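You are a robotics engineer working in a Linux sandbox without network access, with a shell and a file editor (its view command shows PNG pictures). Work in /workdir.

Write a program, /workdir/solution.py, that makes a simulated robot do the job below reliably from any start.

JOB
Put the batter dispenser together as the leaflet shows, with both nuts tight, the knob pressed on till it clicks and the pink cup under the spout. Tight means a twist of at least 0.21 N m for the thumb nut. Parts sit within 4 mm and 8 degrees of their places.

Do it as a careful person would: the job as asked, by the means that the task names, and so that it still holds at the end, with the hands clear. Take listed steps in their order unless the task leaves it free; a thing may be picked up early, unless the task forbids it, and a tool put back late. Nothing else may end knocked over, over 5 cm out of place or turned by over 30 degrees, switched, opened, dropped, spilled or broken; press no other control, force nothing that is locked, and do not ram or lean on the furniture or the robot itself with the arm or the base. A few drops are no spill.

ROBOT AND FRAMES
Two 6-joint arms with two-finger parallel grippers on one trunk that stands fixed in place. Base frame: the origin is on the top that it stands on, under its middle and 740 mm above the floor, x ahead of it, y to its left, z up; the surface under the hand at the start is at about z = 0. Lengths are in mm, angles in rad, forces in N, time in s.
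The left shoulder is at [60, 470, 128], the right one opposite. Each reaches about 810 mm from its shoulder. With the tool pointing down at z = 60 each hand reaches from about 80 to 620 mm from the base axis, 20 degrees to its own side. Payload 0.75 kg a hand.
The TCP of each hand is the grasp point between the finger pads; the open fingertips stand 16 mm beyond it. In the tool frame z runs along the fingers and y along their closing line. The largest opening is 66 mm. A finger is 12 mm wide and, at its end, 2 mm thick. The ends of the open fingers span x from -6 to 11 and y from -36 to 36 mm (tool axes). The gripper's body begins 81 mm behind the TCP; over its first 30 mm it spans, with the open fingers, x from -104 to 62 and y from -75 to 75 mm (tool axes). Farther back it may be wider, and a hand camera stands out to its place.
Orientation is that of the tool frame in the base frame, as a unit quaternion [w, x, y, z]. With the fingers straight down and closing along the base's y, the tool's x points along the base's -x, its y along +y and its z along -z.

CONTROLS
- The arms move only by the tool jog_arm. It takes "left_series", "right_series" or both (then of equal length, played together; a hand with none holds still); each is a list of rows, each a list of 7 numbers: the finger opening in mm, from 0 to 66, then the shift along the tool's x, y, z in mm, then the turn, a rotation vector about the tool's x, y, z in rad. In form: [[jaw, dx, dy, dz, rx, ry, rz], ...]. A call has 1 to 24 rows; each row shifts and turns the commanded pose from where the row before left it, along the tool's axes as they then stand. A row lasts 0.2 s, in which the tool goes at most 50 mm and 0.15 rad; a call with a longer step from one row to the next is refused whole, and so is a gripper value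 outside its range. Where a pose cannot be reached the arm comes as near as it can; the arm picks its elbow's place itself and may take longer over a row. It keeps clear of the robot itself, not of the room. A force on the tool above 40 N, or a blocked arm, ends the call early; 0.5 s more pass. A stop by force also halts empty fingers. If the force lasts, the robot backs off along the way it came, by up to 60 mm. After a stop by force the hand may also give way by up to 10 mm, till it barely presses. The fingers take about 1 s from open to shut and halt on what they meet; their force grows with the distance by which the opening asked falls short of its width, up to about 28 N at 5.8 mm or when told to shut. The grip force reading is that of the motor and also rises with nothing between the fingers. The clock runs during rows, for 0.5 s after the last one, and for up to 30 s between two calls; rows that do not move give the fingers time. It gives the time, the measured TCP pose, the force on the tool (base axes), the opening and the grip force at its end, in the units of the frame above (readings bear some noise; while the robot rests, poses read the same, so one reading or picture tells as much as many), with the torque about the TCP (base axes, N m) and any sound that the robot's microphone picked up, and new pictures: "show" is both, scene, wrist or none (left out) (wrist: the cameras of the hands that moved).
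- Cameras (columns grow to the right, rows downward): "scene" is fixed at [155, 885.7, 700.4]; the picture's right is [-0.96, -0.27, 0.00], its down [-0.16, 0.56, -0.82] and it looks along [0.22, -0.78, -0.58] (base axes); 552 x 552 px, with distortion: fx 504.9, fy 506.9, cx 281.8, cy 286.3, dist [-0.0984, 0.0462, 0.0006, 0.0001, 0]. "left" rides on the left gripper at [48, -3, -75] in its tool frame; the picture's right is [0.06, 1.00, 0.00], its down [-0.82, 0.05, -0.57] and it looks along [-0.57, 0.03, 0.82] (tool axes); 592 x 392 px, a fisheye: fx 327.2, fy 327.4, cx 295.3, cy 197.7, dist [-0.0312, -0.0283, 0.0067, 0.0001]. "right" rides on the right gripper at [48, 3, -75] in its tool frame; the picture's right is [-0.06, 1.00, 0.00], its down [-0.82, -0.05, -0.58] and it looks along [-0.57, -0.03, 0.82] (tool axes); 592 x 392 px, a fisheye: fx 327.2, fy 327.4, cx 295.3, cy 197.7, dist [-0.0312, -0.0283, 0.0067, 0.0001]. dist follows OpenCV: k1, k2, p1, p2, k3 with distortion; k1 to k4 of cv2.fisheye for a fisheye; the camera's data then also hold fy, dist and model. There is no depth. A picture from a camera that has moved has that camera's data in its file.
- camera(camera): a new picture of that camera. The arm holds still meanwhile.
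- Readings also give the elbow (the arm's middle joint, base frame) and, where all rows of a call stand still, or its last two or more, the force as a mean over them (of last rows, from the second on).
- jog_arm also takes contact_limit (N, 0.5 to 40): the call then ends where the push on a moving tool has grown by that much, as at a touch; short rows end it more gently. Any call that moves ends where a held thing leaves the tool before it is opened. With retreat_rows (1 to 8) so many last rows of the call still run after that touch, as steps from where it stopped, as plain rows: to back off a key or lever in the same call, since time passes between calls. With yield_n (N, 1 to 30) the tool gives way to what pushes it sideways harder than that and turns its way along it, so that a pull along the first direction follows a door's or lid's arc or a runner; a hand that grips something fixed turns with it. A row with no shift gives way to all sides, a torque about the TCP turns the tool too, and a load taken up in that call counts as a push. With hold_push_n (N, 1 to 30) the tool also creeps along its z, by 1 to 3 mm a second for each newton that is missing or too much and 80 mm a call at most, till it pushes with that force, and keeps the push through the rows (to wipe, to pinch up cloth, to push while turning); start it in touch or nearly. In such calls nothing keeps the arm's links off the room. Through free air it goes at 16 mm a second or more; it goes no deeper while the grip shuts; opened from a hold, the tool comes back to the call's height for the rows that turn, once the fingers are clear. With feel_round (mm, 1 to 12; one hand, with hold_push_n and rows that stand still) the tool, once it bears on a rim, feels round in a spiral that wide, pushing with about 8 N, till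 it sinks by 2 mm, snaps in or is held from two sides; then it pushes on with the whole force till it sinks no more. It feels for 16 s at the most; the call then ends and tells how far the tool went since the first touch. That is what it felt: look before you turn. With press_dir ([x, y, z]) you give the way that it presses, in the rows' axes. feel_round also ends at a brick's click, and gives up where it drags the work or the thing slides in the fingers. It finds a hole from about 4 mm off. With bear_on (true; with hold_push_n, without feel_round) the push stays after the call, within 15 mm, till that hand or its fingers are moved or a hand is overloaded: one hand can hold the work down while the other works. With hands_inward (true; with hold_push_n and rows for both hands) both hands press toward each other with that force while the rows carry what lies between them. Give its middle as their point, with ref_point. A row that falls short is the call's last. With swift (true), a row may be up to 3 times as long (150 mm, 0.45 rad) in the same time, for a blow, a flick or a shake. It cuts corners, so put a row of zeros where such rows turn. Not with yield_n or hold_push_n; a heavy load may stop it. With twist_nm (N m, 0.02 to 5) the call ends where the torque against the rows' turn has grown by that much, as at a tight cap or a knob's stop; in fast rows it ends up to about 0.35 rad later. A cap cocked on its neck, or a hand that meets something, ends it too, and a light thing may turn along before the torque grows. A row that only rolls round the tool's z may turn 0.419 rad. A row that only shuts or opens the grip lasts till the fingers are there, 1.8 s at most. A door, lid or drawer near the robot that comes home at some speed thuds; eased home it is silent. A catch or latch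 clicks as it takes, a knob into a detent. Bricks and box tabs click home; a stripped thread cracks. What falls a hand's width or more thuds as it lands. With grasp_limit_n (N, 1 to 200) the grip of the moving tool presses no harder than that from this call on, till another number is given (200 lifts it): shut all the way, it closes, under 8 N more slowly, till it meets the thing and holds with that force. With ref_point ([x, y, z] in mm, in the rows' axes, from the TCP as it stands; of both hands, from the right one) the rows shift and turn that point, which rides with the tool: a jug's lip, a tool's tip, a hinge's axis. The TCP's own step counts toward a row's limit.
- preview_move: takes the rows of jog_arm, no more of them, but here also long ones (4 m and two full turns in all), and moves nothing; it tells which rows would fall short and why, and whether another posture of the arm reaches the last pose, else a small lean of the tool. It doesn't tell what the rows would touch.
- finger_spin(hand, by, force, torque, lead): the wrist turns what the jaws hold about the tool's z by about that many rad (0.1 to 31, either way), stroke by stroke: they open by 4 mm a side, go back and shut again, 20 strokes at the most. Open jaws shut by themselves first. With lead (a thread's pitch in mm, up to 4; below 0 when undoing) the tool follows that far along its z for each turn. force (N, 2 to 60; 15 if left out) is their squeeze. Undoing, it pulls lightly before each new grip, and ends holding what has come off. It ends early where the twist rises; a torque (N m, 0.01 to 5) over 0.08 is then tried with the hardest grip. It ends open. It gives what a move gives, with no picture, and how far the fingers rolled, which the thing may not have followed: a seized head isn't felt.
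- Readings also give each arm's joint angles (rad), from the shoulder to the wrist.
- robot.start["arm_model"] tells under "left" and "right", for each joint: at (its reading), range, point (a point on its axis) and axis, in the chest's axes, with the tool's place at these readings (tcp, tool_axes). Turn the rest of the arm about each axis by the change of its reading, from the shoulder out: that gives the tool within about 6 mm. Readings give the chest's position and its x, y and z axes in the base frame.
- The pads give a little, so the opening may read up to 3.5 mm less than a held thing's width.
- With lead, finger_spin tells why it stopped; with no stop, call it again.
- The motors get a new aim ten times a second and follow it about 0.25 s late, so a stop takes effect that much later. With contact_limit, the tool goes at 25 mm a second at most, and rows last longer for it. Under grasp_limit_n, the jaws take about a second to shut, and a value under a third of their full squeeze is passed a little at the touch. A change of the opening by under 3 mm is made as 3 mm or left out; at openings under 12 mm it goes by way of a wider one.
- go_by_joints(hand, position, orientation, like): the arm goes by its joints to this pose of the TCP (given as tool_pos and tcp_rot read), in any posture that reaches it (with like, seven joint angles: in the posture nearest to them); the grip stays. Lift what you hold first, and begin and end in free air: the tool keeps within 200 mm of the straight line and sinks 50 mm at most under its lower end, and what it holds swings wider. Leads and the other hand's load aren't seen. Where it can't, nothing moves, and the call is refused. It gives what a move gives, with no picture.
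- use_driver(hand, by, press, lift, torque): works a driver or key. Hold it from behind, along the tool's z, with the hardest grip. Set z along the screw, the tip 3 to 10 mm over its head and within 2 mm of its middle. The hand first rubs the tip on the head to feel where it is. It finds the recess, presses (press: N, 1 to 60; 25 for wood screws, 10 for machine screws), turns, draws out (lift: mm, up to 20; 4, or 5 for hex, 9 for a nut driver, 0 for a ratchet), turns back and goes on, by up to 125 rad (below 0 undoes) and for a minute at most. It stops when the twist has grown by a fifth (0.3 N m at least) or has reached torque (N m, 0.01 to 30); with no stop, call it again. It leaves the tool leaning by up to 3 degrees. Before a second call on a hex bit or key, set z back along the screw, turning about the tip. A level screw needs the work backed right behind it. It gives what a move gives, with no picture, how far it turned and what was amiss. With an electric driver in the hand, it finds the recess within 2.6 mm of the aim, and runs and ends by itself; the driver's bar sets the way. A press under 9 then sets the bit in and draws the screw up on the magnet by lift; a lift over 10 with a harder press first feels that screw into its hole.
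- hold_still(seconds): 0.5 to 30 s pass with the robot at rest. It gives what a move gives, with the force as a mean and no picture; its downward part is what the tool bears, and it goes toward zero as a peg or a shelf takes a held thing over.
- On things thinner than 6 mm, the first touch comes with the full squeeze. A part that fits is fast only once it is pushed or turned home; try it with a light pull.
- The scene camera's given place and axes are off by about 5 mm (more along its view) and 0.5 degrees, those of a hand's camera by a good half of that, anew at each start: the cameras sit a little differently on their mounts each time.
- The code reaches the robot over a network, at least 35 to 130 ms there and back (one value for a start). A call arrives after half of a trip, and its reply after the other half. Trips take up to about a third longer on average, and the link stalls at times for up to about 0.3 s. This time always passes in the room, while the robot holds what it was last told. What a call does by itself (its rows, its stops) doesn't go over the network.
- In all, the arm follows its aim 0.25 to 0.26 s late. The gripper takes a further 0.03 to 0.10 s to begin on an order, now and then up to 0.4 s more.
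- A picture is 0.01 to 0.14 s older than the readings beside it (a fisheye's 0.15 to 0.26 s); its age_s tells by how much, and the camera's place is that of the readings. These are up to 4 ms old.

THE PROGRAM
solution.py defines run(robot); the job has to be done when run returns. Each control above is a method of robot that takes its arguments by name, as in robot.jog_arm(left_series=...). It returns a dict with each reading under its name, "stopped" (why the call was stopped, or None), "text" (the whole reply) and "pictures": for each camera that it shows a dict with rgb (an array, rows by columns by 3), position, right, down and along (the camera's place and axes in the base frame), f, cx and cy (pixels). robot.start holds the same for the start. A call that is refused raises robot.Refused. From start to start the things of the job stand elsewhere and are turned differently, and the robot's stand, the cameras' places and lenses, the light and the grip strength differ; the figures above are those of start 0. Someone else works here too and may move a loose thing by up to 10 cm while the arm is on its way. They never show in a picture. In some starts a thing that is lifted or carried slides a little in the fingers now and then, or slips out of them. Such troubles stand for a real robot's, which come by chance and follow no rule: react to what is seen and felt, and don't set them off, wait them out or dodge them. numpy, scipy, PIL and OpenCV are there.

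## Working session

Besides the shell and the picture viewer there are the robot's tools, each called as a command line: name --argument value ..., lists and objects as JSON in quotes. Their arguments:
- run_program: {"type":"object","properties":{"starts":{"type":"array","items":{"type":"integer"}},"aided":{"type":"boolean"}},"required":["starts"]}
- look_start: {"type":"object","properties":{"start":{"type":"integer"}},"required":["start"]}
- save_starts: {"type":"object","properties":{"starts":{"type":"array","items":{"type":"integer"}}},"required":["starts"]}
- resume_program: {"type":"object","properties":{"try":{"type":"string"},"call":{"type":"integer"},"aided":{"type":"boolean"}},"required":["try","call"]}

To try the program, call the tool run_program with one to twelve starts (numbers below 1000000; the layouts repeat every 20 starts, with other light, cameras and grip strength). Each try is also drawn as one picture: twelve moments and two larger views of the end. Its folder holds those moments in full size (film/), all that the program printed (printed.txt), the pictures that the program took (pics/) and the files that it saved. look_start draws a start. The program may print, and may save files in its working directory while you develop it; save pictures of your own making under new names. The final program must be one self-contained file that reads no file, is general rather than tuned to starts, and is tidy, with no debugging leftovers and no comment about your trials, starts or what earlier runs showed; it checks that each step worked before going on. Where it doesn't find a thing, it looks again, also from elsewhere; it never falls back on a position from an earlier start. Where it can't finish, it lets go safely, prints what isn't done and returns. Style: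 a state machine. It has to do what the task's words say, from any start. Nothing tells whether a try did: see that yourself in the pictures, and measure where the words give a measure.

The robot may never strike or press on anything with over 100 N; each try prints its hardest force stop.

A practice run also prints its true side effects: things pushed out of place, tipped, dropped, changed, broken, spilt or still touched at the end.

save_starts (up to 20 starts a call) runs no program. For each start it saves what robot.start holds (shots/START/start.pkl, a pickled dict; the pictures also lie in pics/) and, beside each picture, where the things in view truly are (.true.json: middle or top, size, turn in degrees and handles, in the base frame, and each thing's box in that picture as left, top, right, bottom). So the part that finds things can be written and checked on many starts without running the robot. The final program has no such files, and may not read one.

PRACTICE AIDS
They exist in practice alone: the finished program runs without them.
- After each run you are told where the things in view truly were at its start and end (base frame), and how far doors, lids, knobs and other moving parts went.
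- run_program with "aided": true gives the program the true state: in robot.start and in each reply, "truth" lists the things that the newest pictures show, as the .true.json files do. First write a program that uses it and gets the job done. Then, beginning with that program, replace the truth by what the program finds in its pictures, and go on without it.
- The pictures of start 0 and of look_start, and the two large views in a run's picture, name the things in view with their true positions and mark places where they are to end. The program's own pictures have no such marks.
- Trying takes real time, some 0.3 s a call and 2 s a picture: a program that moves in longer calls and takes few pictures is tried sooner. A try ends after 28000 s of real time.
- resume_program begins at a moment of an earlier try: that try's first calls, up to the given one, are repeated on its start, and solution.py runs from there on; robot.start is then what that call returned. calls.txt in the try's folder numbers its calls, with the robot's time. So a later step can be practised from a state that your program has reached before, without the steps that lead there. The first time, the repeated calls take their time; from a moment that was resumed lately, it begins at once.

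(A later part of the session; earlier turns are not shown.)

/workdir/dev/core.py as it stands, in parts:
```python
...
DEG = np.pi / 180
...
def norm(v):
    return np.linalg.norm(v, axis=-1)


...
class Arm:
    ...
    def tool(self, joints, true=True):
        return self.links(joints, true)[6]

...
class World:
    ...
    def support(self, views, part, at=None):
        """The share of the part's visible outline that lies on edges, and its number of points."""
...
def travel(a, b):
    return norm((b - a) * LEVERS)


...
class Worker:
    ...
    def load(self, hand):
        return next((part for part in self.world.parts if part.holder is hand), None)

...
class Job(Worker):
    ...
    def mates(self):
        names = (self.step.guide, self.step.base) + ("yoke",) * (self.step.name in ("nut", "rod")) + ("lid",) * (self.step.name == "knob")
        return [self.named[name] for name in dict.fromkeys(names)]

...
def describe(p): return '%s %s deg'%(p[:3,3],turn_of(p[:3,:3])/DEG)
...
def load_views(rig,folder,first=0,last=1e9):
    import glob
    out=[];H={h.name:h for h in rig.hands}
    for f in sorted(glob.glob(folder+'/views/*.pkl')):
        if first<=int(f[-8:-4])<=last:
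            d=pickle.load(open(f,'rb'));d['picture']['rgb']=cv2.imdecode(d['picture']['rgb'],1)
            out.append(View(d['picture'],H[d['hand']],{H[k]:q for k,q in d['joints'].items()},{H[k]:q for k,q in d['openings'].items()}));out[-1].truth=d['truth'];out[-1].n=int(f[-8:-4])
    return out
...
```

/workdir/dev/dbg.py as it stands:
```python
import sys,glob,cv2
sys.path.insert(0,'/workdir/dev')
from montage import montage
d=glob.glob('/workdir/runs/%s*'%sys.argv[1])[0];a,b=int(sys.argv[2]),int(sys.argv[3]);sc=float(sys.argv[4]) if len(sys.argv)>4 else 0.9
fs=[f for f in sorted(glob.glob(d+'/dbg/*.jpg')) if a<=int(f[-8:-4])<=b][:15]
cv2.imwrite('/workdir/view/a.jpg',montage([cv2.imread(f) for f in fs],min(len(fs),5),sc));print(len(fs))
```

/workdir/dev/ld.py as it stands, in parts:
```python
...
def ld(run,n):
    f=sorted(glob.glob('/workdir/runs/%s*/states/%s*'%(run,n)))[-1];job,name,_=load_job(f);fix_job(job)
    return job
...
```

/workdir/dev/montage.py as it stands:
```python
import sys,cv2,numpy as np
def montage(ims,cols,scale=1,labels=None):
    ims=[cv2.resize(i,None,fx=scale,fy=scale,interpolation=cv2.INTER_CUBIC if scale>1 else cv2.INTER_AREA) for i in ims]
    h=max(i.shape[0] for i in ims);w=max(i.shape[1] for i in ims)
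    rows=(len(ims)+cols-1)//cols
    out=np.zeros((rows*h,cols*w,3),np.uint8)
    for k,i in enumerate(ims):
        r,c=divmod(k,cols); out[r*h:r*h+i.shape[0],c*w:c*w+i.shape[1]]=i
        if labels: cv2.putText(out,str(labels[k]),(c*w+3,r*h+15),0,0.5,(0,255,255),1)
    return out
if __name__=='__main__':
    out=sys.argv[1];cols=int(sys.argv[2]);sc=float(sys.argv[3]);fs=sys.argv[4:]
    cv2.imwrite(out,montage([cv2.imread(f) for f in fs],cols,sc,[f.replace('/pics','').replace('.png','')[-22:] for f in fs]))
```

```bash
cd /workdir; for s in 222 226; do echo "== $s"; n=$(grep "DROP lid" runs/058_start$s/log.txt | head -1 | awk '{print $1}'); awk -v n=$n '$1>=n' runs/058_start$s/log.txt | grep -v "coils\|follow stand\|board" | cut -c1-170 | head -64; done
```

```text
== 222
 983 1527    follow lid 5 0.82 373 [82.]
 983 1527    in hand [11.3  0.3 29.8] [  20.6 -154.2   -3.9] deg
 983 1527 STATE approach the lid on the funnel
 983 1527 DROP lid 11 of 20
 984 1531   <jog_arm> None heard: thud
 985 1532 TROUBLE dropped on purpose 
 985 1532 STATE recover the lid on the funnel
 987 1534 STATE survey the lid on the funnel
1030 1598       lid bonus 0.18 support 0.60 1770 [ 477.3 -163.    27.5] tilt 170
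1030 1598       lid bonus 0.18 support 0.60 1764 [ 477.6 -163.    26.8] tilt 171
1030 1599       lid bonus 0.18 support 0.48 1751 [ 477.6 -161.8   22.4] tilt 165
1030 1599       lid bonus 0.17 support 0.51 1731 [ 478.  -161.7   21.1] tilt 164
1030 1600       lid bonus 0.17 support 0.58 1742 [ 477.7 -163.1   25.6] tilt 173
1030 1600 STATE next_step the lid on the funnel
1030 1600 STATE search_guide the lid on the funnel
1034 1610       lid bonus 0.00 support 0.53 893 [ 476.1 -163.8   29.5] tilt 169
1034 1611       lid bonus 0.00 support 0.43 891 [ 475.7 -163.3   29.5] tilt 171
1034 1611       lid bonus 0.00 support 0.53 894 [ 476.1 -163.8   29.5] tilt 169
1034 1611       lid bonus 0.00 support 0.52 892 [ 476.1 -163.8   29.5] tilt 169
1034 1612       lid bonus 0.00 support 0.53 731 [ 476.6 -165.8   40.2] tilt 11
1034 1612       lid bonus 0.00 support 0.34 851 [ 477.3 -165.2   26.5] tilt 179
1034 1612       lid bonus 0.00 support 0.48 890 [ 476.5 -163.2   28.2] tilt 169
1038 1619       lid bonus 0.00 support 0.32 630 [287.1  26.1 228. ] tilt 2
1038 1619       lid bonus 0.00 support 0.38 675 [287.7  26.6 229.2] tilt 3
1038 1619       lid bonus 0.00 support 0.29 707 [288.2  27.3 232.8] tilt 2
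1038 1620       lid bonus 0.00 support 0.23 721 [287.6  27.7 237.4] tilt 1
1038 1620       lid bonus 0.00 support 0.23 740 [286.5  27.7 242.1] tilt 1
1038 1620       lid bonus 0.00 support 0.23 751 [286.8  26.6 247.4] tilt 1
1038 1620       lid bonus 0.00 support 0.52 987 [ 476.7 -165.8   40.3] tilt 10
1038 1620       lid bonus -0.10 support 0.35 479 [286.1  24.8 222.1] tilt 5
1038 1620       lid bonus -0.10 support 0.34 791 [287.1  28.3 214.1] tilt 173
1038 1621       lid bonus -0.10 support 0.28 741 [288.1  27.4 221.8] tilt 153
1038 1621       lid bonus -0.10 support 0.29 617 [288.   27.6 234.2] tilt 15
1038 1621       lid bonus -0.10 support 0.37 662 [288.   26.2 228.4] tilt 2
1038 1621 STATE next_step the lid on the funnel
1043 1629       lid bonus 0.00 support 0.56 703 [ 476.7 -165.7   40. ] tilt 11
1043 1632       lid bonus 0.00 support 0.48 868 [ 476.2 -164.    29.5] tilt 169
1043 1632       lid bonus 0.00 support 0.50 868 [ 476.2 -163.9   29.5] tilt 169
1043 1632       lid bonus 0.00 support 0.49 865 [ 476.2 -163.9   29.5] tilt 169
1043 1632       lid bonus 0.00 support 0.53 703 [ 476.7 -165.8   40.1] tilt 11
1043 1632       lid bonus 0.00 support 0.38 865 [ 476.8 -163.1   27.4] tilt 174
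1043 1633       lid bonus 0.00 support 0.49 866 [ 476.2 -163.9   29.5] tilt 169
1043 1633       lid bonus 0.00 support 0.50 867 [ 476.2 -163.9   29.6] tilt 169
1043 1633       lid bonus 0.00 support 0.49 866 [ 476.2 -164.    29.5] tilt 169
1043 1633       lid bonus 0.00 support 0.49 866 [ 476.2 -163.9   29.5] tilt 169
1043 1633       lid bonus 0.00 support 0.49 868 [ 476.2 -163.9   29.5] tilt 169
1043 1633       lid bonus 0.00 support 0.42 847 [ 480.9 -162.6   23.8] tilt 168
1043 1633       lid bonus 0.00 support 0.56 703 [ 476.8 -165.7   39.9] tilt 11
1043 1633 STATE assess the lid on the funnel
1043 1633 STATE choose_grasp the lid on the funnel
1043 1633 plan right 0.29 pitch 25 None
1043 1633 STATE pick the lid on the funnel
1047 1640    follow lid 5 0.54 384 [54.]
1047 1640    follow lid 24 0.55 385 [55.]
1051 1642    follow lid 5 0.47 414 [47.]
1051 1642    follow lid 24 0.47 414 [47.]
1059 1648    grip opening 0.0
1059 1648 TROUBLE the fingers missed the lid 
1059 1648 STATE recover the lid on the funnel
1061 1650 STATE survey the lid on the funnel
1084 1679       lid bonus 0.17 support 0.61 1295 [ 478.  -162.7   27.6] tilt 170
1084 1679       lid bonus 0.17 support 0.60 1294 [ 478.  -162.7   27.5] tilt 170
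1084 1679       lid bonus 0.17 support 0.60 1294 [ 477.9 -162.7   27.6] tilt 169
1084 1679       lid bonus 0.16 support 0.57 1271 [ 478.4 -162.7   25.5] tilt 173
== 226
1068 1697    follow lid 5 0.9 356 [90.]
1068 1697    in hand [16.1  0.2 28.7] [171.8  -0.5 -53.6] deg
1068 1697 STATE approach the lid on the funnel
1068 1697 DROP lid 17 of 20
1069 1702   <jog_arm> None heard: thud
1071 1703 TROUBLE dropped on purpose 
1071 1703 STATE recover the lid on the funnel
1075 1706 STATE survey the lid on the funnel
1119 1761       lid bonus 0.19 support 0.84 1282 [ 370.4 -163.6   28.3] tilt 2
1119 1761       lid bonus 0.19 support 0.85 1281 [ 370.4 -163.6   28.3] tilt 2
1119 1762       lid bonus 0.19 support 0.85 1282 [ 370.4 -163.6   28.3] tilt 2
1119 1762       lid bonus 0.18 support 0.85 1282 [ 370.4 -163.6   28.3] tilt 2
1119 1763       lid bonus 0.14 support 0.47 1680 [ 370.1 -163.4   17.3] tilt 178
1119 1763 STATE next_step the lid on the funnel
1119 1763 STATE search_guide the lid on the funnel
1123 1772       lid bonus 0.00 support 0.87 737 [ 369.5 -164.1   29.2] tilt 2
1127 1780       lid bonus 0.00 support 0.37 648 [358.2  18.7 227.8] tilt 2
1127 1780       lid bonus 0.00 support 0.36 652 [358.3  19.1 229.3] tilt 3
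1127 1780       lid bonus 0.00 support 0.28 691 [358.4  19.6 232.3] tilt 1
1127 1781       lid bonus 0.00 support 0.20 715 [357.5  20.6 238.3] tilt 2
1127 1781       lid bonus 0.00 support 0.14 732 [356.8  20.1 242.8] tilt 1
1127 1781       lid bonus 0.00 support 0.14 747 [358.1  19.6 246.8] tilt 1
1127 1781       lid bonus 0.00 support 0.87 794 [ 369.6 -164.    29.1] tilt 2
1127 1781       lid bonus -0.10 support 0.29 435 [357.   16.6 221.5] tilt 5
1127 1781       lid bonus -0.10 support 0.30 793 [356.3  22.6 214.9] tilt 171
1127 1782       lid bonus -0.10 support 0.24 757 [358.7  21.7 231.6] tilt 136
1127 1782       lid bonus -0.10 support 0.28 758 [358.2  22.3 232. ] tilt 137
1127 1782       lid bonus -0.10 support 0.29 602 [357.4  18.4 227.6] tilt 1
1127 1782 STATE next_step the lid on the funnel
1131 1789       lid bonus 0.00 support 0.86 732 [ 370.1 -163.9   29.5] tilt 2
1131 1789 STATE assess the lid on the funnel
1131 1789 STATE choose_grasp the lid on the funnel
1131 1790 plan right 0.67 pitch 35 None
1131 1790 STATE pick the lid on the funnel
1134 1793    follow lid 5 0.39 393 [39.]
1134 1793    follow lid 24 0.42 394 [42.]
1134 1793 TROUBLE the lid is not where it was 
1134 1793 STATE recover the lid on the funnel
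1136 1794 STATE survey the lid on the funnel
1160 1821 STATE next_step the lid on the funnel
1164 1828       lid bonus 0.00 support 0.87 741 [ 369.6 -163.8   29.4] tilt 2
1164 1828 STATE assess the lid on the funnel
1164 1828 STATE choose_grasp the lid on the funnel
1164 1829 plan right 0.74 pitch 35 None
1164 1829 STATE pick the lid on the funnel
1166 1830    follow lid 5 0.37 409 [37.]
1166 1831    follow lid 24 0.37 409 [37.]
1166 1831 TROUBLE the lid is not where it was 
1166 1831 STATE recover the lid on the funnel
1168 1832 STATE survey the lid on the funnel
1196 1863 STATE next_step the lid on the funnel
1200 1870       lid bonus 0.00 support 0.88 737 [ 369.9 -164.2   29.4] tilt 2
1200 1870 STATE assess the lid on the funnel
1200 1870 STATE choose_grasp the lid on the funnel
1200 1870 plan right 0.74 pitch 35 None
1200 1870 STATE pick the lid on the funnel
1202 1872    follow lid 5 0.37 406 [37.]
1202 1872    follow lid 24 0.37 406 [37.]
1202 1872 TROUBLE the lid is not where it was 
1202 1872 STATE recover the lid on the funnel
1204 1873 STATE survey the lid on the funnel
1232 1902 STATE next_step the lid on the funnel
1236 1909       lid bonus 0.00 support 0.88 740 [ 369.8 -164.4   29.5] tilt 2
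1236 1910 STATE assess the lid on the funnel
```

```bash
cd /workdir; ls runs/058_start226/dbg | tail -22 | tr '\n' ' '; python3 dev/dbg.py 058_start226 1131 1166 0.8; cp view/a.jpg view/b.jpg; python3 dev/dbg.py 058_start222 1043 1051 0.8
```

```text
247_1160.jpg 248_1160.jpg 249_1164.jpg 250_1164.jpg 251_1166.jpg 252_1166.jpg 253_1196.jpg 254_1196.jpg 255_1196.jpg 256_1196.jpg 257_1200.jpg 258_1200.jpg 259_1202.jpg 260_1202.jpg 261_1232.jpg 262_1232.jpg 263_1232.jpg 264_1232.jpg 265_1236.jpg 266_1236.jpg 267_1238.jpg 268_1238.jpg 12
6
```

View /workdir/view/b.jpg

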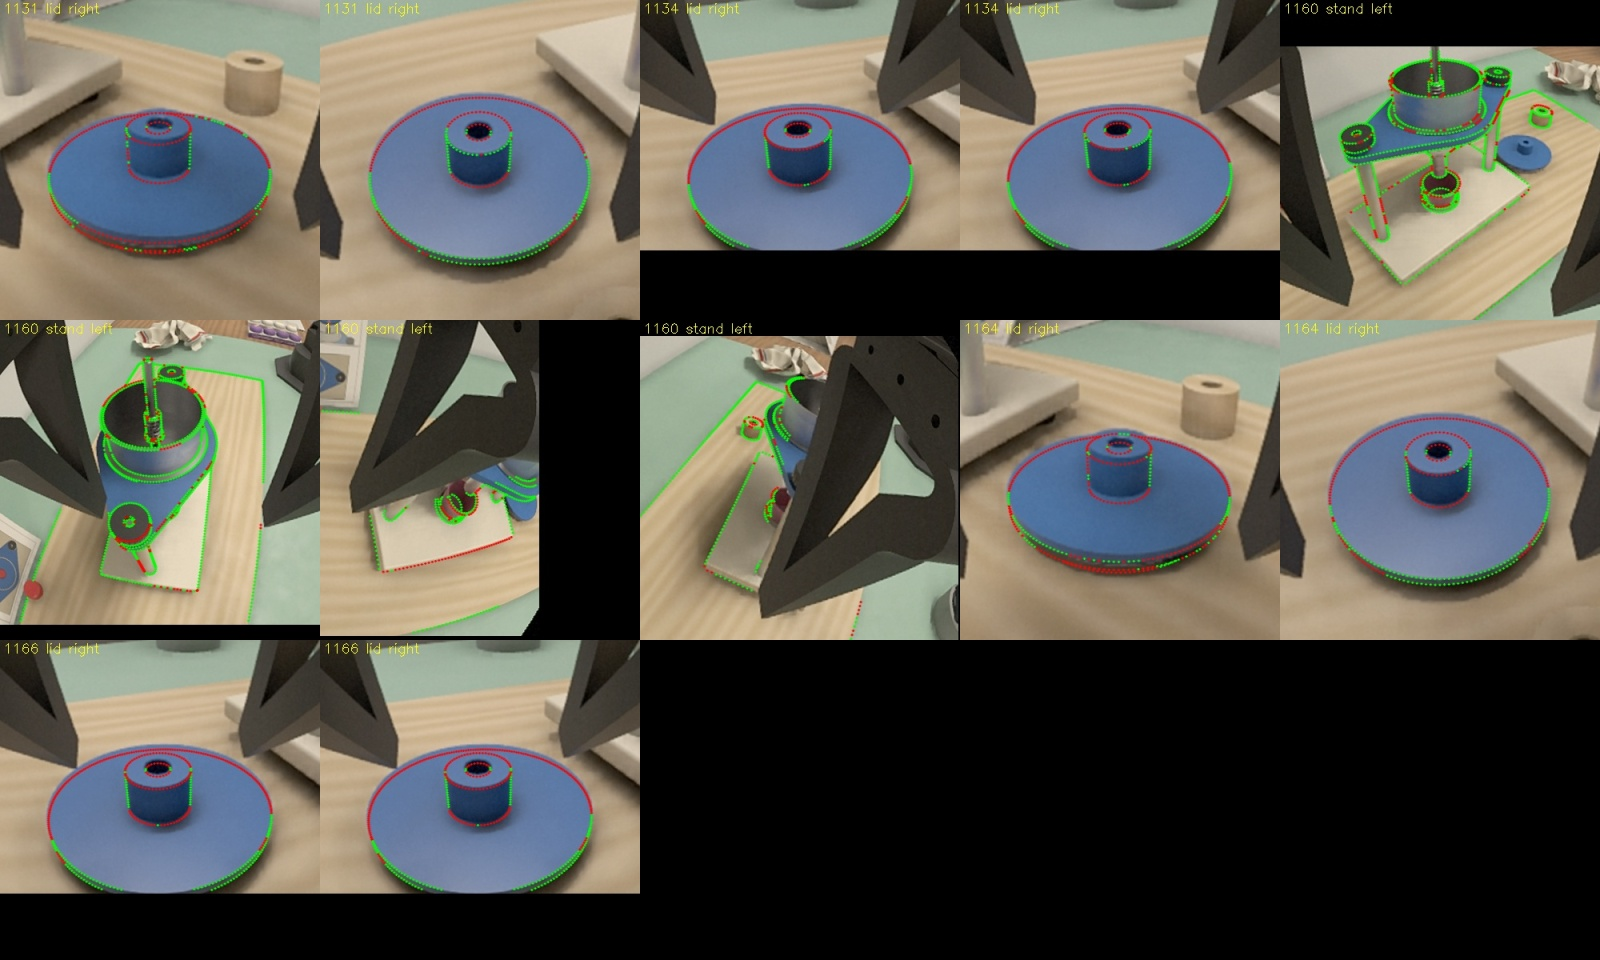

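View /workdir/view/a.jpg

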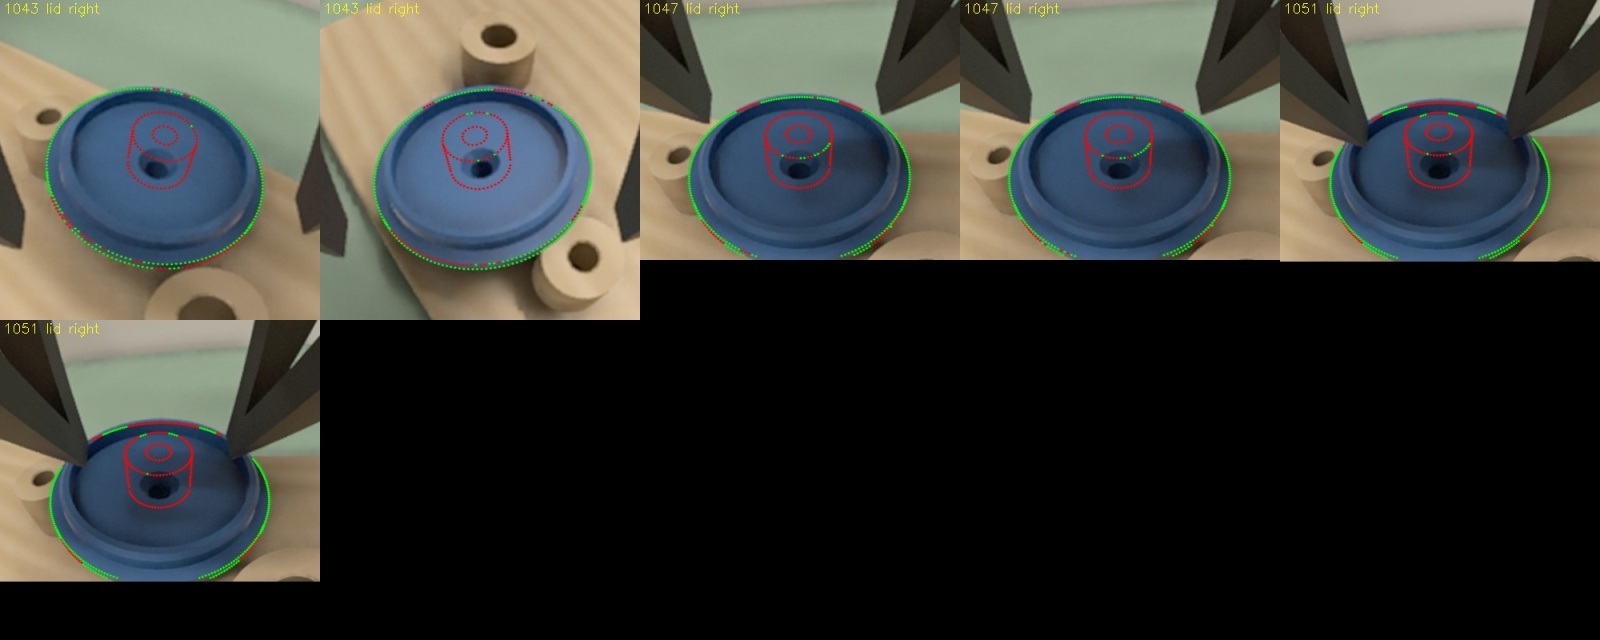

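```bash
cd /workdir; n=$(grep "STATE pick the funnel" runs/058_start219/log.txt | head -1 | awk '{print $1}'); awk -v n=$n '$1>=n' runs/058_start219/log.txt | grep -v "coils\|follow stand\|board\|bonus" | cut -c1-170 | head -130
```

```text
 748 1251 STATE assess the funnel in the yoke
 748 1251 STATE choose_grasp the funnel in the yoke
 748 1251 plan right 0.29 pitch 30 None
 748 1251 STATE pick the funnel in the yoke
 750 1254    follow funnel 5 0.81 360 [81.]
 756 1257    follow funnel 5 0.81 434 [81.]
 757 1257      STRAIN [2.3 1.7 3.7] 3 4
 765 1262    grip opening 2.3
 767 1264    follow funnel 5 0.2 401 [20.]
 767 1264    follow funnel 24 0.35 373 [35.]
 767 1264 TROUBLE the funnel has slipped 
 767 1264 STATE recover the funnel in the yoke
 769 1267 STATE put_down the funnel in the yoke
 771 1270    follow funnel 5 0.19 401 [19. 80.]
 771 1270    follow funnel 24 0.34 378 [34. 79.]
 773 1273      STRAIN [-1.4 -3.5 -3.6] 4 5
 774 1274      STRAIN [-3.5 -7.6 -7.8] 3 5
 774 1274      lower h 9.5 push 10.0 off [2.1 5.3] [-3.1  3.7 16. ]
 776 1276 STATE survey the funnel in the yoke
 803 1318 STATE next_step the funnel in the yoke
 807 1327 STATE assess the funnel in the yoke
 807 1327 STATE choose_grasp the funnel in the yoke
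 807 1328 plan right 0.30 pitch 30 None
 807 1328 STATE pick the funnel in the yoke
 809 1332    follow funnel 5 0.81 385 [81.]
 813 1334    follow funnel 5 0.77 445 [77.]
 818 1339    grip opening 2.9
 820 1342    follow funnel 5 0.76 404 [76.]
 820 1342    in hand [ 66.8 -42.4 112.8] [  93.8 -122.   -25. ] deg
 820 1342 STATE approach the funnel in the yoke
 820 1342 DROP funnel 4 of 19
 822 1348 TROUBLE dropped on purpose 
 822 1348 STATE recover the funnel in the yoke
 824 1350 STATE survey the funnel in the yoke
 865 1412 STATE next_step the funnel in the yoke
 865 1412 STATE search_guide the funnel in the yoke
 874 1429 STATE next_step the funnel in the yoke
 879 1436 STATE assess the funnel in the yoke
 879 1436 STATE choose_grasp the funnel in the yoke
 879 1437 plan right 2.58 pitch 75 [  30.4 -147.7    8.6]
 879 1437 STATE pick the funnel in the yoke
 882 1441    follow funnel 5 0.81 401 [81.]
 886 1443    follow funnel 5 0.77 283 [77.]
 890 1447    grip opening 17.4
 892 1450    follow funnel 5 0.83 103 [83.]
 892 1450    in hand [21.  -0.2 12.8] [ 143.7   -0.6 -107.5] deg
 892 1450 STATE put_by the funnel in the yoke
 894 1455    follow funnel 5 0.78 102 [78.  0.]
 896 1457      lower h 6.1 push -0.8 off [ 0.5 -0.8] [-0.9 -2.3  3. ]
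 897 1457      lower h 2.0 push -1.1 off [ 0.1 -1.3] [ 0.6 -4.4  0.6]
 898 1458      lower h -0.6 push -0.1 off [-0.6  0.1] [ 0.5 -6.4  4.7]
 899 1459      lower h -0.7 push 5.9 off [-0.5  1.1] [ 0.1 -8.3 11.9]
 901 1461 STATE next_step the funnel in the yoke
 906 1468 STATE assess the funnel in the yoke
 906 1468 STATE choose_grasp the funnel in the yoke
 906 1468 plan right 0.60 pitch 30 None
 906 1468 STATE pick the funnel in the yoke
 909 1471    follow funnel 5 0.87 388 [87.]
 913 1473    follow funnel 5 0.9 403 [90.]
 918 1476    grip opening 2.6
 920 1478    follow funnel 5 0.27 373 [27.]
 920 1478    follow funnel 24 0.44 379 [44.]
 920 1478 TROUBLE the funnel has slipped 
 920 1478 STATE recover the funnel in the yoke
 924 1486 STATE try_again the funnel in the yoke
 924 1486 STATE approach the funnel in the yoke
 928 1497    follow funnel 5 0.8 746 [83. 76. 50. 14.]
 928 1497    in hand [ 65.3  49.  111.5] [-162.2  -45.    46.1] deg
 929 1498    lined up [-2.3 -2.4  5. ] [-0.5 -0.3 -0.5] deg
 929 1498 STATE insert the funnel in the yoke
 932 1504    follow funnel 5 0.18 850 [24. 12.  0. 15.]
 932 1504    follow funnel 24 0.25 831 [30. 21.  0. 14.]
 932 1504 TROUBLE the funnel has slipped 
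 932 1504 STATE recover the funnel in the yoke
 936 1515 STATE try_again the funnel in the yoke
 936 1515 STATE approach the funnel in the yoke
 940 1524    follow funnel 5 0.76 800 [77. 75.  0. 18.]
 940 1525    in hand [ 72.5  57.6 100.4] [-160.9  -48.2   55.8] deg
 940 1525 TROUBLE the stand is not where it was 
 940 1525 STATE recover the funnel in the yoke
```

```bash
cd /workdir; python3 dev/dbg.py 058_start219 918 940 0.8; grep -E "^ *(8[0-9][0-9]|9[0-9][0-9]) " runs/058_start219/log.txt | grep "follow stand\|board\|STATE surv" | cut -c1-200; grep -E "^ *(769|924|936) " runs/058_start219/log.txt | grep bonus | cut -c1-120 | head -50
```

```text
10
 803 1305    board [365.4  30.7  -0.1] [-0.  -0.   0.5] deg (np.float64(0.7551853111186672), 2941)
 803 1309    follow stand 5 0.75 2683 [37. 78. 86. 48. 83. 83. 89. 66. 79. 79. 97. 91. 39. 55. 46. 48.  0. 40. 54. 63.  0. 46.  0. 57. 43. 86. 89. 83.  0. 93. 93. 96. 88. 73.  0. 88. 44. 77. 69. 52.  
 824 1350 STATE survey the funnel in the yoke
 865 1398    board [365.4  30.   -0. ] [0.  0.  0.5] deg (np.float64(0.779543706741861), 3901)
 865 1405    follow stand 5 0.77 3092 [ 89.  78.  52.  96.  67.  84. 100.  35.  79.  76.  84.  77.  58.  90.  81.   0.  71.  96.  55.  52.  56.   0.  52.   0.   0.  44.   0.  62.   0.  48.   0.  53.  
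 769 1266       funnel bonus -0.12 support 0.11 257 [ 477.9 -311.5  175.8] tilt 57
 769 1266       funnel bonus -0.10 support 0.19 267 [ 465.3 -310.3  159.4] tilt 50
 769 1266       funnel bonus -0.07 support 0.14 355 [ 457.7 -313.6  151.3] tilt 37
 769 1266       funnel bonus -0.05 support 0.16 344 [ 446.2 -317.9  142.2] tilt 26
 769 1266       funnel bonus -0.02 support 0.21 381 [ 437.9 -322.2  140.3] tilt 10
 769 1266       funnel bonus -0.00 support 0.42 379 [ 423.5 -326.2  135.7] tilt 3
 769 1267       funnel bonus -0.02 support 0.23 416 [ 415.9 -337.   143. ] tilt 13
 769 1267       funnel bonus -0.05 support 0.18 499 [ 406.2 -341.9  146.5] tilt 26
 769 1267       funnel bonus -0.07 support 0.11 380 [ 394.5 -348.3  155.2] tilt 38
 769 1267       funnel bonus -0.10 support 0.14 293 [ 385.  -352.8  164.3] tilt 50
 769 1267       funnel bonus -0.12 support 0.09 365 [ 376.7 -357.1  174.7] tilt 61
 769 1267       funnel bonus -0.04 support 0.24 431 [ 425.  -315.5  135.2] tilt 20
 769 1267       funnel bonus -0.02 support 0.21 393 [ 425.1 -323.   136.7] tilt 9
 769 1267       funnel bonus -0.02 support 0.25 401 [ 426.8 -337.1  148.6] tilt 10
 769 1267       funnel bonus -0.04 support 0.14 407 [ 424.8 -345.3  157.7] tilt 20
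 924 1483       funnel bonus -0.12 support 0.11 661 [ 136.3 -127.4   74.7] tilt 25
 924 1483       funnel bonus -0.10 support 0.13 759 [ 127.4 -127.2   74.3] tilt 27
 924 1483       funnel bonus -0.07 support 0.18 706 [ 110.4 -139.2   73.5] tilt 35
 924 1483       funnel bonus -0.05 support 0.16 775 [ 102.9 -141.6   77.9] tilt 44
 924 1483       funnel bonus -0.02 support 0.20 718 [  98.7 -147.    90.4] tilt 55
 924 1484       funnel bonus -0.00 support 0.70 764 [  93.3 -150.1   98.1] tilt 68
 924 1484       funnel bonus -0.02 support 0.22 768 [  91.6 -154.9  103.9] tilt 75
 924 1484       funnel bonus -0.05 support 0.19 728 [  83.8 -166.5  120.5] tilt 87
 924 1484       funnel bonus -0.07 support 0.24 561 [  85.9 -171.2  137.1] tilt 93
 924 1485       funnel bonus -0.10 support 0.16 683 [  92.2 -176.2  143.9] tilt 107
 924 1485       funnel bonus -0.12 support 0.09 622 [  90.4 -184.3  163.6] tilt 119
 924 1485       funnel bonus -0.04 support 0.21 571 [  99.9 -142.9  112.6] tilt 77
 924 1485       funnel bonus -0.02 support 0.29 676 [  95.  -147.5  101.7] tilt 70
 924 1486       funnel bonus -0.02 support 0.20 803 [  89.8 -156.1   91.4] tilt 61
 924 1486       funnel bonus -0.04 support 0.10 761 [  87.9 -173.    76. ] tilt 58
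 936 1512       funnel bonus -0.12 support 0.08 728 [406.4  43.2 284.3] tilt 65
 936 1512       funnel bonus -0.10 support 0.13 772 [399.7  35.6 268.5] tilt 57
 936 1512       funnel bonus -0.07 support 0.12 712 [393.9  28.  258.6] tilt 43
 936 1512       funnel bonus -0.05 support 0.11 833 [385.4  22.3 253.4] tilt 30
 936 1513       funnel bonus -0.02 support 0.17 848 [377.3  17.6 248.5] tilt 18
 936 1513       funnel bonus -0.00 support 0.26 755 [366.    9.8 250.5] tilt 7
 936 1513       funnel bonus -0.02 support 0.55 890 [360.9   7.6 249.3] tilt 6
 936 1513       funnel bonus -0.05 support 0.14 788 [348.3  -5.3 250.3] tilt 17
 936 1513       funnel bonus -0.07 support 0.16 636 [336.4 -13.5 254.7] tilt 29
 936 1514       funnel bonus -0.10 support 0.11 748 [331.6 -24.  259.7] tilt 42
 936 1514       funnel bonus -0.12 support 0.08 670 [324.8 -29.3 265.5] tilt 56
 936 1514       funnel bonus -0.04 support 0.15 820 [355.7  12.9 260.6] tilt 19
 936 1515       funnel bonus -0.02 support 0.52 867 [361.3   9.6 249.4] tilt 7
 936 1515       funnel bonus -0.02 support 0.14 971 [375.7   7.  239.1] tilt 12
 936 1515       funnel bonus -0.04 support 0.08 916 [389.5  -6.8 234.6] tilt 19
```

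View /workdir/view/a.jpg

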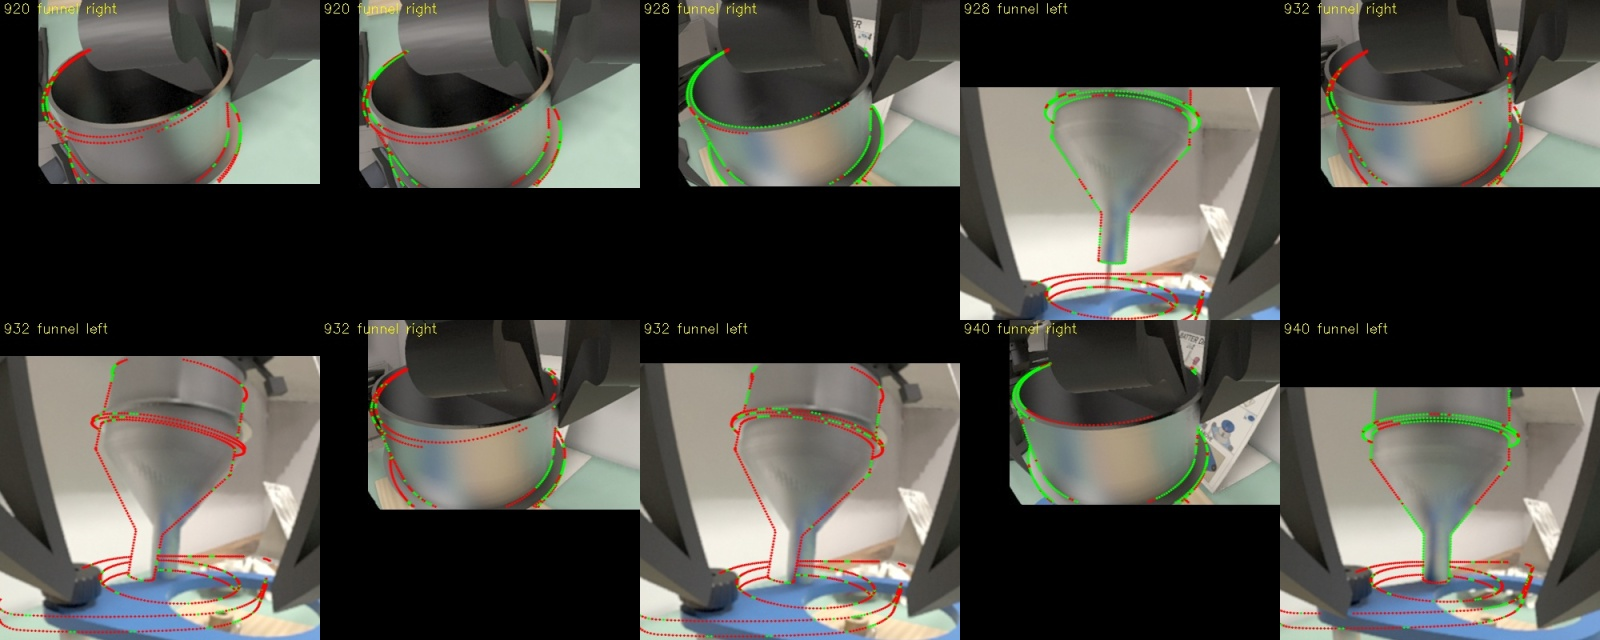

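```bash
cd /workdir; cat > /tmp/t.py <<'EOF'
exec(open('/workdir/dev/ld.py').read())
last=None
for f in sorted(glob.glob('/workdir/runs/058_start219/views/*.pkl')):
    d=pickle.load(open(f,'rb'))
    t=[(x['centre'],x['yaw']) for x in d['truth'] or [] if 'stand' in x['name']]
    if t and t!=last and int(f[-8:-4])>700: print(f[-8:-4],t)
    if t: last=t
j=ld('058_start219','0929_insert')
print(describe(j.stand.frame))
views=load_views(j.rig,'/workdir/runs/058_start219',927,928)
for v in views: print(v.n,[j.world.support([v],m) for m in j.mates()])
f=open('/workdir/runs/058_start219/trace.pkl','rb')
while True:
    try: d=pickle.load(f)
    except EOFError: break
    if 860<=d['n']<=929 and norm(np.array(d['f']))>11: print(d['n'],d['hand'],getattr(j.rig,d['hand']).tool(d['q'])[:3,3],d['f'])
EOF
OMP_NUM_THREADS=1 python3 /tmp/t.py
```

```text
0894 [([300.0, 15.0, 103.0], 43.0)]
0935 [([299.0, 15.0, 103.0], 43.0)]
[355.7  10.2  12.4] [ 0. -0. 73.] deg
927 [(np.float64(0.5), 6)]
928 [(np.float64(0.1381957773512476), 521)]
899 right [  48.3 -145.4   23.9] [0.1, -8.3, 11.9]
925 right [381.2 -20.4 336. ] [-5.3, -7.4, -6.8]
```

```bash
cd /workdir; cat > /tmp/t.py <<'EOF'
exec(open('/workdir/dev/ld.py').read())
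for f in sorted(glob.glob('/workdir/runs/058_start219/views/*.pkl')):
    d=pickle.load(open(f,'rb'))
    t=[(x['name'][:15],x['centre'],x['yaw']) for x in d['truth'] or [] if 'stand' in x['name'] or 'yoke' in x['name']]
    if 855<int(f[-8:-4])<910: print(f[-8:-4],d['hand'],t)
j=ld('058_start219','0879_pick')
f=open('/workdir/runs/058_start219/trace.pkl','rb')
while True:
    try: d=pickle.load(f)
    except EOFError: break
    if 865<=d['n']<=901: 
        h=getattr(j.rig,d['hand']);print(d['n'],d['hand'],h.tool(d['q'])[:3,3],d['q']/DEG,d['f'],'lag %.0f'%travel(d['q'],d['c']))
EOF
OMP_NUM_THREADS=1 python3 /tmp/t.py; cat src/75_space.py
```

```text
0857 right [('dispenser stand', [355.0, 9.0, 103.0], 72.0), ('funnel yoke', [355.0, 9.0, 176.0], -108.0)]
0859 right [('dispenser stand', [355.0, 9.0, 103.0], 72.0), ('funnel yoke', [355.0, 9.0, 176.0], -108.0)]
0862 right [('dispenser stand', [355.0, 9.0, 103.0], 72.0), ('funnel yoke', [355.0, 9.0, 176.0], -108.0)]
0864 right [('dispenser stand', [355.0, 9.0, 103.0], 72.0), ('funnel yoke', [355.0, 9.0, 176.0], -108.0)]
0867 right [('dispenser stand', [355.0, 9.0, 103.0], 72.0), ('funnel yoke', [355.0, 9.0, 176.0], -108.0)]
0869 right [('dispenser stand', [355.0, 9.0, 103.0], 72.0), ('funnel yoke', [355.0, 9.0, 176.0], -108.0)]
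0871 left [('dispenser stand', [355.0, 9.0, 103.0], 72.0), ('funnel yoke', [355.0, 9.0, 176.0], -108.0)]
0874 right [('dispenser stand', [355.0, 9.0, 103.0], 72.0), ('funnel yoke', [355.0, 9.0, 176.0], -108.0)]
0877 right [('dispenser stand', [355.0, 9.0, 103.0], 72.0), ('funnel yoke', [355.0, 9.0, 176.0], -108.0)]
0879 right [('dispenser stand', [355.0, 9.0, 103.0], 72.0), ('funnel yoke', [355.0, 9.0, 176.0], -108.0)]
0882 right [('dispenser stand', [355.0, 9.0, 103.0], 72.0), ('funnel yoke', [355.0, 9.0, 176.0], -108.0)]
0886 right [('dispenser stand', [355.0, 9.0, 103.0], 72.0), ('funnel yoke', [355.0, 9.0, 176.0], -108.0)]
0892 right [('dispenser stand', [355.0, 9.0, 103.0], 72.0), ('funnel yoke', [355.0, 9.0, 176.0], -108.0)]
0894 right [('dispenser stand', [300.0, 15.0, 103.0], 43.0), ('funnel yoke', [299.0, 15.0, 176.0], -137.0)]
0903 right [('dispenser stand', [300.0, 15.0, 103.0], 43.0), ('funnel yoke', [299.0, 15.0, 176.0], -137.0)]
0906 right [('dispenser stand', [300.0, 15.0, 103.0], 43.0), ('funnel yoke', [299.0, 15.0, 176.0], -137.0)]
0909 right [('dispenser stand', [300.0, 15.0, 103.0], 43.0), ('funnel yoke', [299.0, 15.0, 176.0], -137.0)]
865 right [ 292.9 -378.7  332.5] [ 19.3 -25.1  95.6   2.2  98.6  -1.3] [-3.1, -0.5, -3.5] lag 21
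866 right [ 473.7 -332.9   96.1] [19.3 13.2 99.6 -3.3 58.8 20. ] [-0.1, 1.1, 1.8] lag 6
868 right [ 527.8 -277.2  101.5] [ 26.   34.3  64.5 -10.2  85.  106.4] [-6.8, -3.6, -1.2] lag 5
870 left [274.6 108.3 202.2] [ 57.8  -8.5 111.5   6.   41.4  -7.3] [0.9, 0.4, 2.1] lag 13
873 right [235.4 -26.4 197.7] [ 80.4  10.6  90.2 -35.3  65.5  71.7] [-0.1, 1.1, 2.3] lag 7
876 right [ 471.9 -344.2  101.8] [ 17.2  12.  100.1  -1.3  59.6  17.8] [1.1, 1.2, 2.4] lag 8
878 right [ 530.3 -289.1   99.6] [ 24.5  34.1  65.4  -9.8  84.6 106.1] [-7.3, -3.4, -2.1] lag 8
880 left [293.8 385.1 324.1] [ 19.8 -24.9  96.3   0.7  97.5  -0.3] [0.9, -0.5, -2.9] lag 20
881 right [ 499.6 -325.6   79.5] [18.6 24.3 85.2 -1.8 70.9 53.7] [6.6, 2.5, -0.2] lag 17
883 right [ 497.7 -325.8   71.3] [18.5 25.2 85.4 -1.5 70.8 53.5] [-0.3, 0.9, 2.5] lag 7
884 right [ 500.6 -328.1   69. ] [18.3 25.2 85.9 -1.9 69.5 53.6] [6.9, 2.6, -0.7] lag 20
885 right [ 499.4 -327.9   55.8] [18.4 25.7 87.7 -2.  66.8 53.9] [0.5, 0.9, 1.2] lag 7
887 right [ 499.7 -327.3   48.2] [18.4 26.9 87.3 -1.9 66.8 53.9] [-4.2, -1.9, -0.2] lag 4
888 right [ 501.7 -327.6   42.4] [18.3 27.2 88.  -1.9 65.  53.2] [0.8, 1.2, 1.8] lag 11
889 right [ 500.5 -328.2   37.3] [18.3 27.7 88.2 -1.9 64.8 53.2] [0.7, 1.0, 1.7] lag 10
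890 right [ 499.4 -328.9   34.8] [18.2 28.  88.3 -1.9 65.  53.1] [1.0, 0.6, 5.2] lag 9
891 right [ 495.9 -329.9   67.3] [18.2 25.5 85.6 -1.7 71.2 52.8] [0.3, -1.0, -4.8] lag 21
893 right [  54.4 -148.5   65.4] [ 96.    2.3 121.1 -11.   59.1 102.2] [-1.6, 6.1, -2.6] lag 10
895 right [  48.8 -147.2   35.3] [ 95.9   6.3 122.5  -9.5  54.1 102. ] [-1.8, 0.8, 0.3] lag 9
896 right [  49.4 -147.9   30.5] [ 95.8   7.2 122.6  -9.5  53.8 101.9] [-0.9, -2.3, 3.0] lag 14
897 right [  49.1 -148.1   26.3] [ 95.8   8.  122.4  -9.4  53.8 101.7] [0.6, -4.4, 0.6] lag 14
898 right [  48.4 -146.6   23.8] [ 95.9   8.9 121.8  -9.4  54.  101.7] [0.5, -6.4, 4.7] lag 14
899 right [  48.5 -145.7   23.7] [ 95.9   9.1 121.5  -9.4  54.2 101.7] [0.1, -8.3, 11.9] lag 16
900 right [  48.5 -145.6   23.8] [ 95.9   9.1 121.4  -9.4  54.3 101.7] [0.5, -0.9, -0.5] lag 16
901 right [  43.5 -143.8   65. ] [ 96.8   5.  117.5  -8.7  62.9 100.8] [0.4, -0.5, -3.0] lag 12
# ------------------------------------------------------------------------- free space

ROOMY, TALLEST, CEILING = 50.0, 215.0, 680.0
FIXTURES = [tube(0, radius, height, (x, y, 0)).skin(20) for x, y, radius, height in
            ((60, 470, 105, 25), (60, -470, 105, 25), (60, 470, 65, 120), (60, -470, 65, 120), (0, 0, 60, 90))]
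FIXTURES.append(place(pose(70 * Z, turn(-0.33 * Y)), tube(0, 45, 700, 0 * Z).skin(25)))
BOX_EDGES = HAND_BODY[2].skin(20)


def ground(board, points, edge=0.0):
    """Height to keep above: the board, the bare table, or the clutter and the wall beyond it."""
    if board.frame is None:
        return np.where(abs(points[:, 1]) < 420, TALLEST, 90.0) * (points[:, 0] > 130)
    x, y, _ = local(board.frame, points).T
    on_board = (abs(x) < BOARD_HALF[0] + edge) & (abs(y) < BOARD_HALF[1] + edge)
    return np.where(x > 380, CEILING, np.where(y < -420, 90.0, BOARD_TOP * on_board))


def discomfort(joints):
    """Grows toward the joints' limits and the postures in which the arm moves badly."""
    ends = np.minimum(joints - JOINT_RANGE[:, 0], JOINT_RANGE[:, 1] - joints)
    near = np.r_[0.35 - ends, 0.75 - joints[2], joints[2] - 2.2, 0.6 - abs(joints[4])].clip(0)
    return 0.3 * abs(joints[3]) + 0.12 * abs(joints[5]) + 8 * near @ near


class Space:
    """What one arm, with its load, has to keep clear of."""

    def __init__(self, hand, board, obstacles, opening, load=None):
        self.hand, self.board, self.fingers = hand, board, finger_hulls(round(opening))
        points = np.vstack(FIXTURES + obstacles)
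        self.points = points[points[:, 2] > ground(board, points, -2) + 1.5]
        sparse = self.points[::5]
        self.sparse = sparse[norm(sparse[:, :2] - hand.shoulder()[:2]) > 110]
        self.corners = np.vstack([hull.corners for hull in self.fingers + HAND_BODY])
        self.spare = np.where(self.corners[:, 2] < -60, 5.0, 0.0)
        self.load = None if load is None else cKDTree(load)
        if load is not None:
            self.corners = np.vstack([self.corners, load[::7]])
            self.spare = np.pad(self.spare, (0, len(load[::7])))
        self.low, self.high = self.corners.min(0) - ROOMY, self.corners.max(0) + ROOMY

    def gap(self, joints):
        """The least clearance in this posture, up to ROOMY."""
        frames = self.hand.links(joints)
        shoulder, elbow, wrist = [frame[:3, 3] for frame in frames[1:4]]
        corners, box = place(frames[6], self.corners), place(frames[6], BOX_EDGES)
        gaps = [ROOMY, (corners[:, 2] - ground(self.board, corners) - self.spare).min(), CEILING - max(corners[:, 2].max(), elbow[2]),
                4 * (norm((wrist - shoulder)[:2]) - 138), 5 * (segment_gap(box, elbow, wrist).min() - 28),
                segment_gap(corners, shoulder, elbow).min() - LINK_RADII[0],
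                segment_gap(self.sparse, shoulder, elbow).min() - LINK_RADII[0],
                segment_gap(self.sparse, elbow, wrist).min() - LINK_RADII[1]]
        near = local(frames[6], self.points)
        near = near[((near > self.low) & (near < self.high)).all(1)]
        if len(near) and min(gaps) > 0:
            gaps += [hull.gap(near).min() for hull in self.fingers] + [hull.gap(near).min() - 5 for hull in HAND_BODY]
            if self.load is not None:
                gaps.append(self.load.query(near, distance_upper_bound=ROOMY)[0].min() - 2)
        return min(gaps)

    def along(self, tools, margins):
        """Postures through the tool poses that keep their margins, or None."""
        path, like = [], None
        for tool in tools:
            options = self.hand.postures(tool, margin=0.08)
            joints = min(options, key=discomfort if like is None else functools.partial(travel, like), default=None)
            if joints is None or joints[2] < 0.35 or abs(joints[4]) < 0.25 or (path and abs(joints - like).max() > 0.6):
                return None
            path, like = path + [joints], joints
        return path if all(self.gap(joints) > margin for joints, margin in zip(path, np.broadcast_to(margins, len(path)))) else None

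    def route(self, start, goal):
        """Waypoints to the goal, if need be by way of the home posture; or None."""
        route, home = self.search(start, goal, 24, 0.08) or self.search(start, goal, 14, 0.03), self.hand.home
        if route is None and min(travel(start, home), travel(goal, home)) > 40 and self.gap(home) > 14:
            legs = self.route(start, home), self.route(home, goal)
            route = legs[0] + legs[1] if all(legs) else None
        return route

    def search(self, start, goal, margin, widening):
        """Waypoints that keep the margin, which shrinks only toward ends that lie nearer to things; or None."""
        ends = [(joints, self.gap(joints) - 1.5) for joints in (start, goal)]

        def spare(joints):
            return self.gap(joints) - min(margin, *(gap + widening * travel(joints, end) for end, gap in ends))

        def passable(a, b):
            share, length = 0.0, travel(a, b) + 1e-6
            while share < 1:
                room = spare(a + (b - a) * share)
                if room < 0:
                    return False
                share += max(room, 9) / length
            return True

        if passable(start, goal):
            return [goal]
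        dice, nodes = np.random.default_rng(0), [start, goal, self.hand.home]
        for end, rise in itertools.product((start, goal), (40, 90, 160)):
            tool = self.hand.tool(end)
            ways = [Z, -tool[:3, 2]] + [unit(aside + Z / 2) for aside in (X, Y, -X, -Y) if rise < 100]
            ways = [self.hand.posture_near(shifted(tool, way * rise), end) for way in ways]
            nodes += [joints for joints in ways + [end - np.eye(6)[1] * rise / 400] if joints is not None]
        verdicts = {}
        for spread in (0.15, 0.3, 0.45):
            nodes += [start + (goal - start) * dice.random() + dice.normal([0, -spread, 0, 0, 0, 0], spread) for _ in range(24)]
            inside = [(joints > JOINT_RANGE[:, 0] + 0.1).all() and (joints < JOINT_RANGE[:, 1] - 0.1).all() for joints in nodes]
            usable = np.array([i < 2 or (inside[i] and spare(joints) >= 0) for i, joints in enumerate(nodes)])
            lengths = (travel(np.array(nodes)[:, None], np.array(nodes)) + 60) * np.outer(usable, usable)
            for _ in range(150):
                for edge in [edge for edge, good in verdicts.items() if not good]:
                    lengths[edge] = 0
                before, chain = shortest_path(lengths, indices=0, return_predecessors=True)[1], [1]
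                while chain[0] > 0:
                    chain.insert(0, before[chain[0]])
                if chain[0] < 0:
                    break
                for edge in zip(chain, chain[1:]):
                    if edge not in verdicts:
                        verdicts[edge] = passable(nodes[edge[0]], nodes[edge[1]])
                    if not verdicts[edge]:
                        break
                else:
                    return [nodes[i] for i in chain[1:]]
        return None
```

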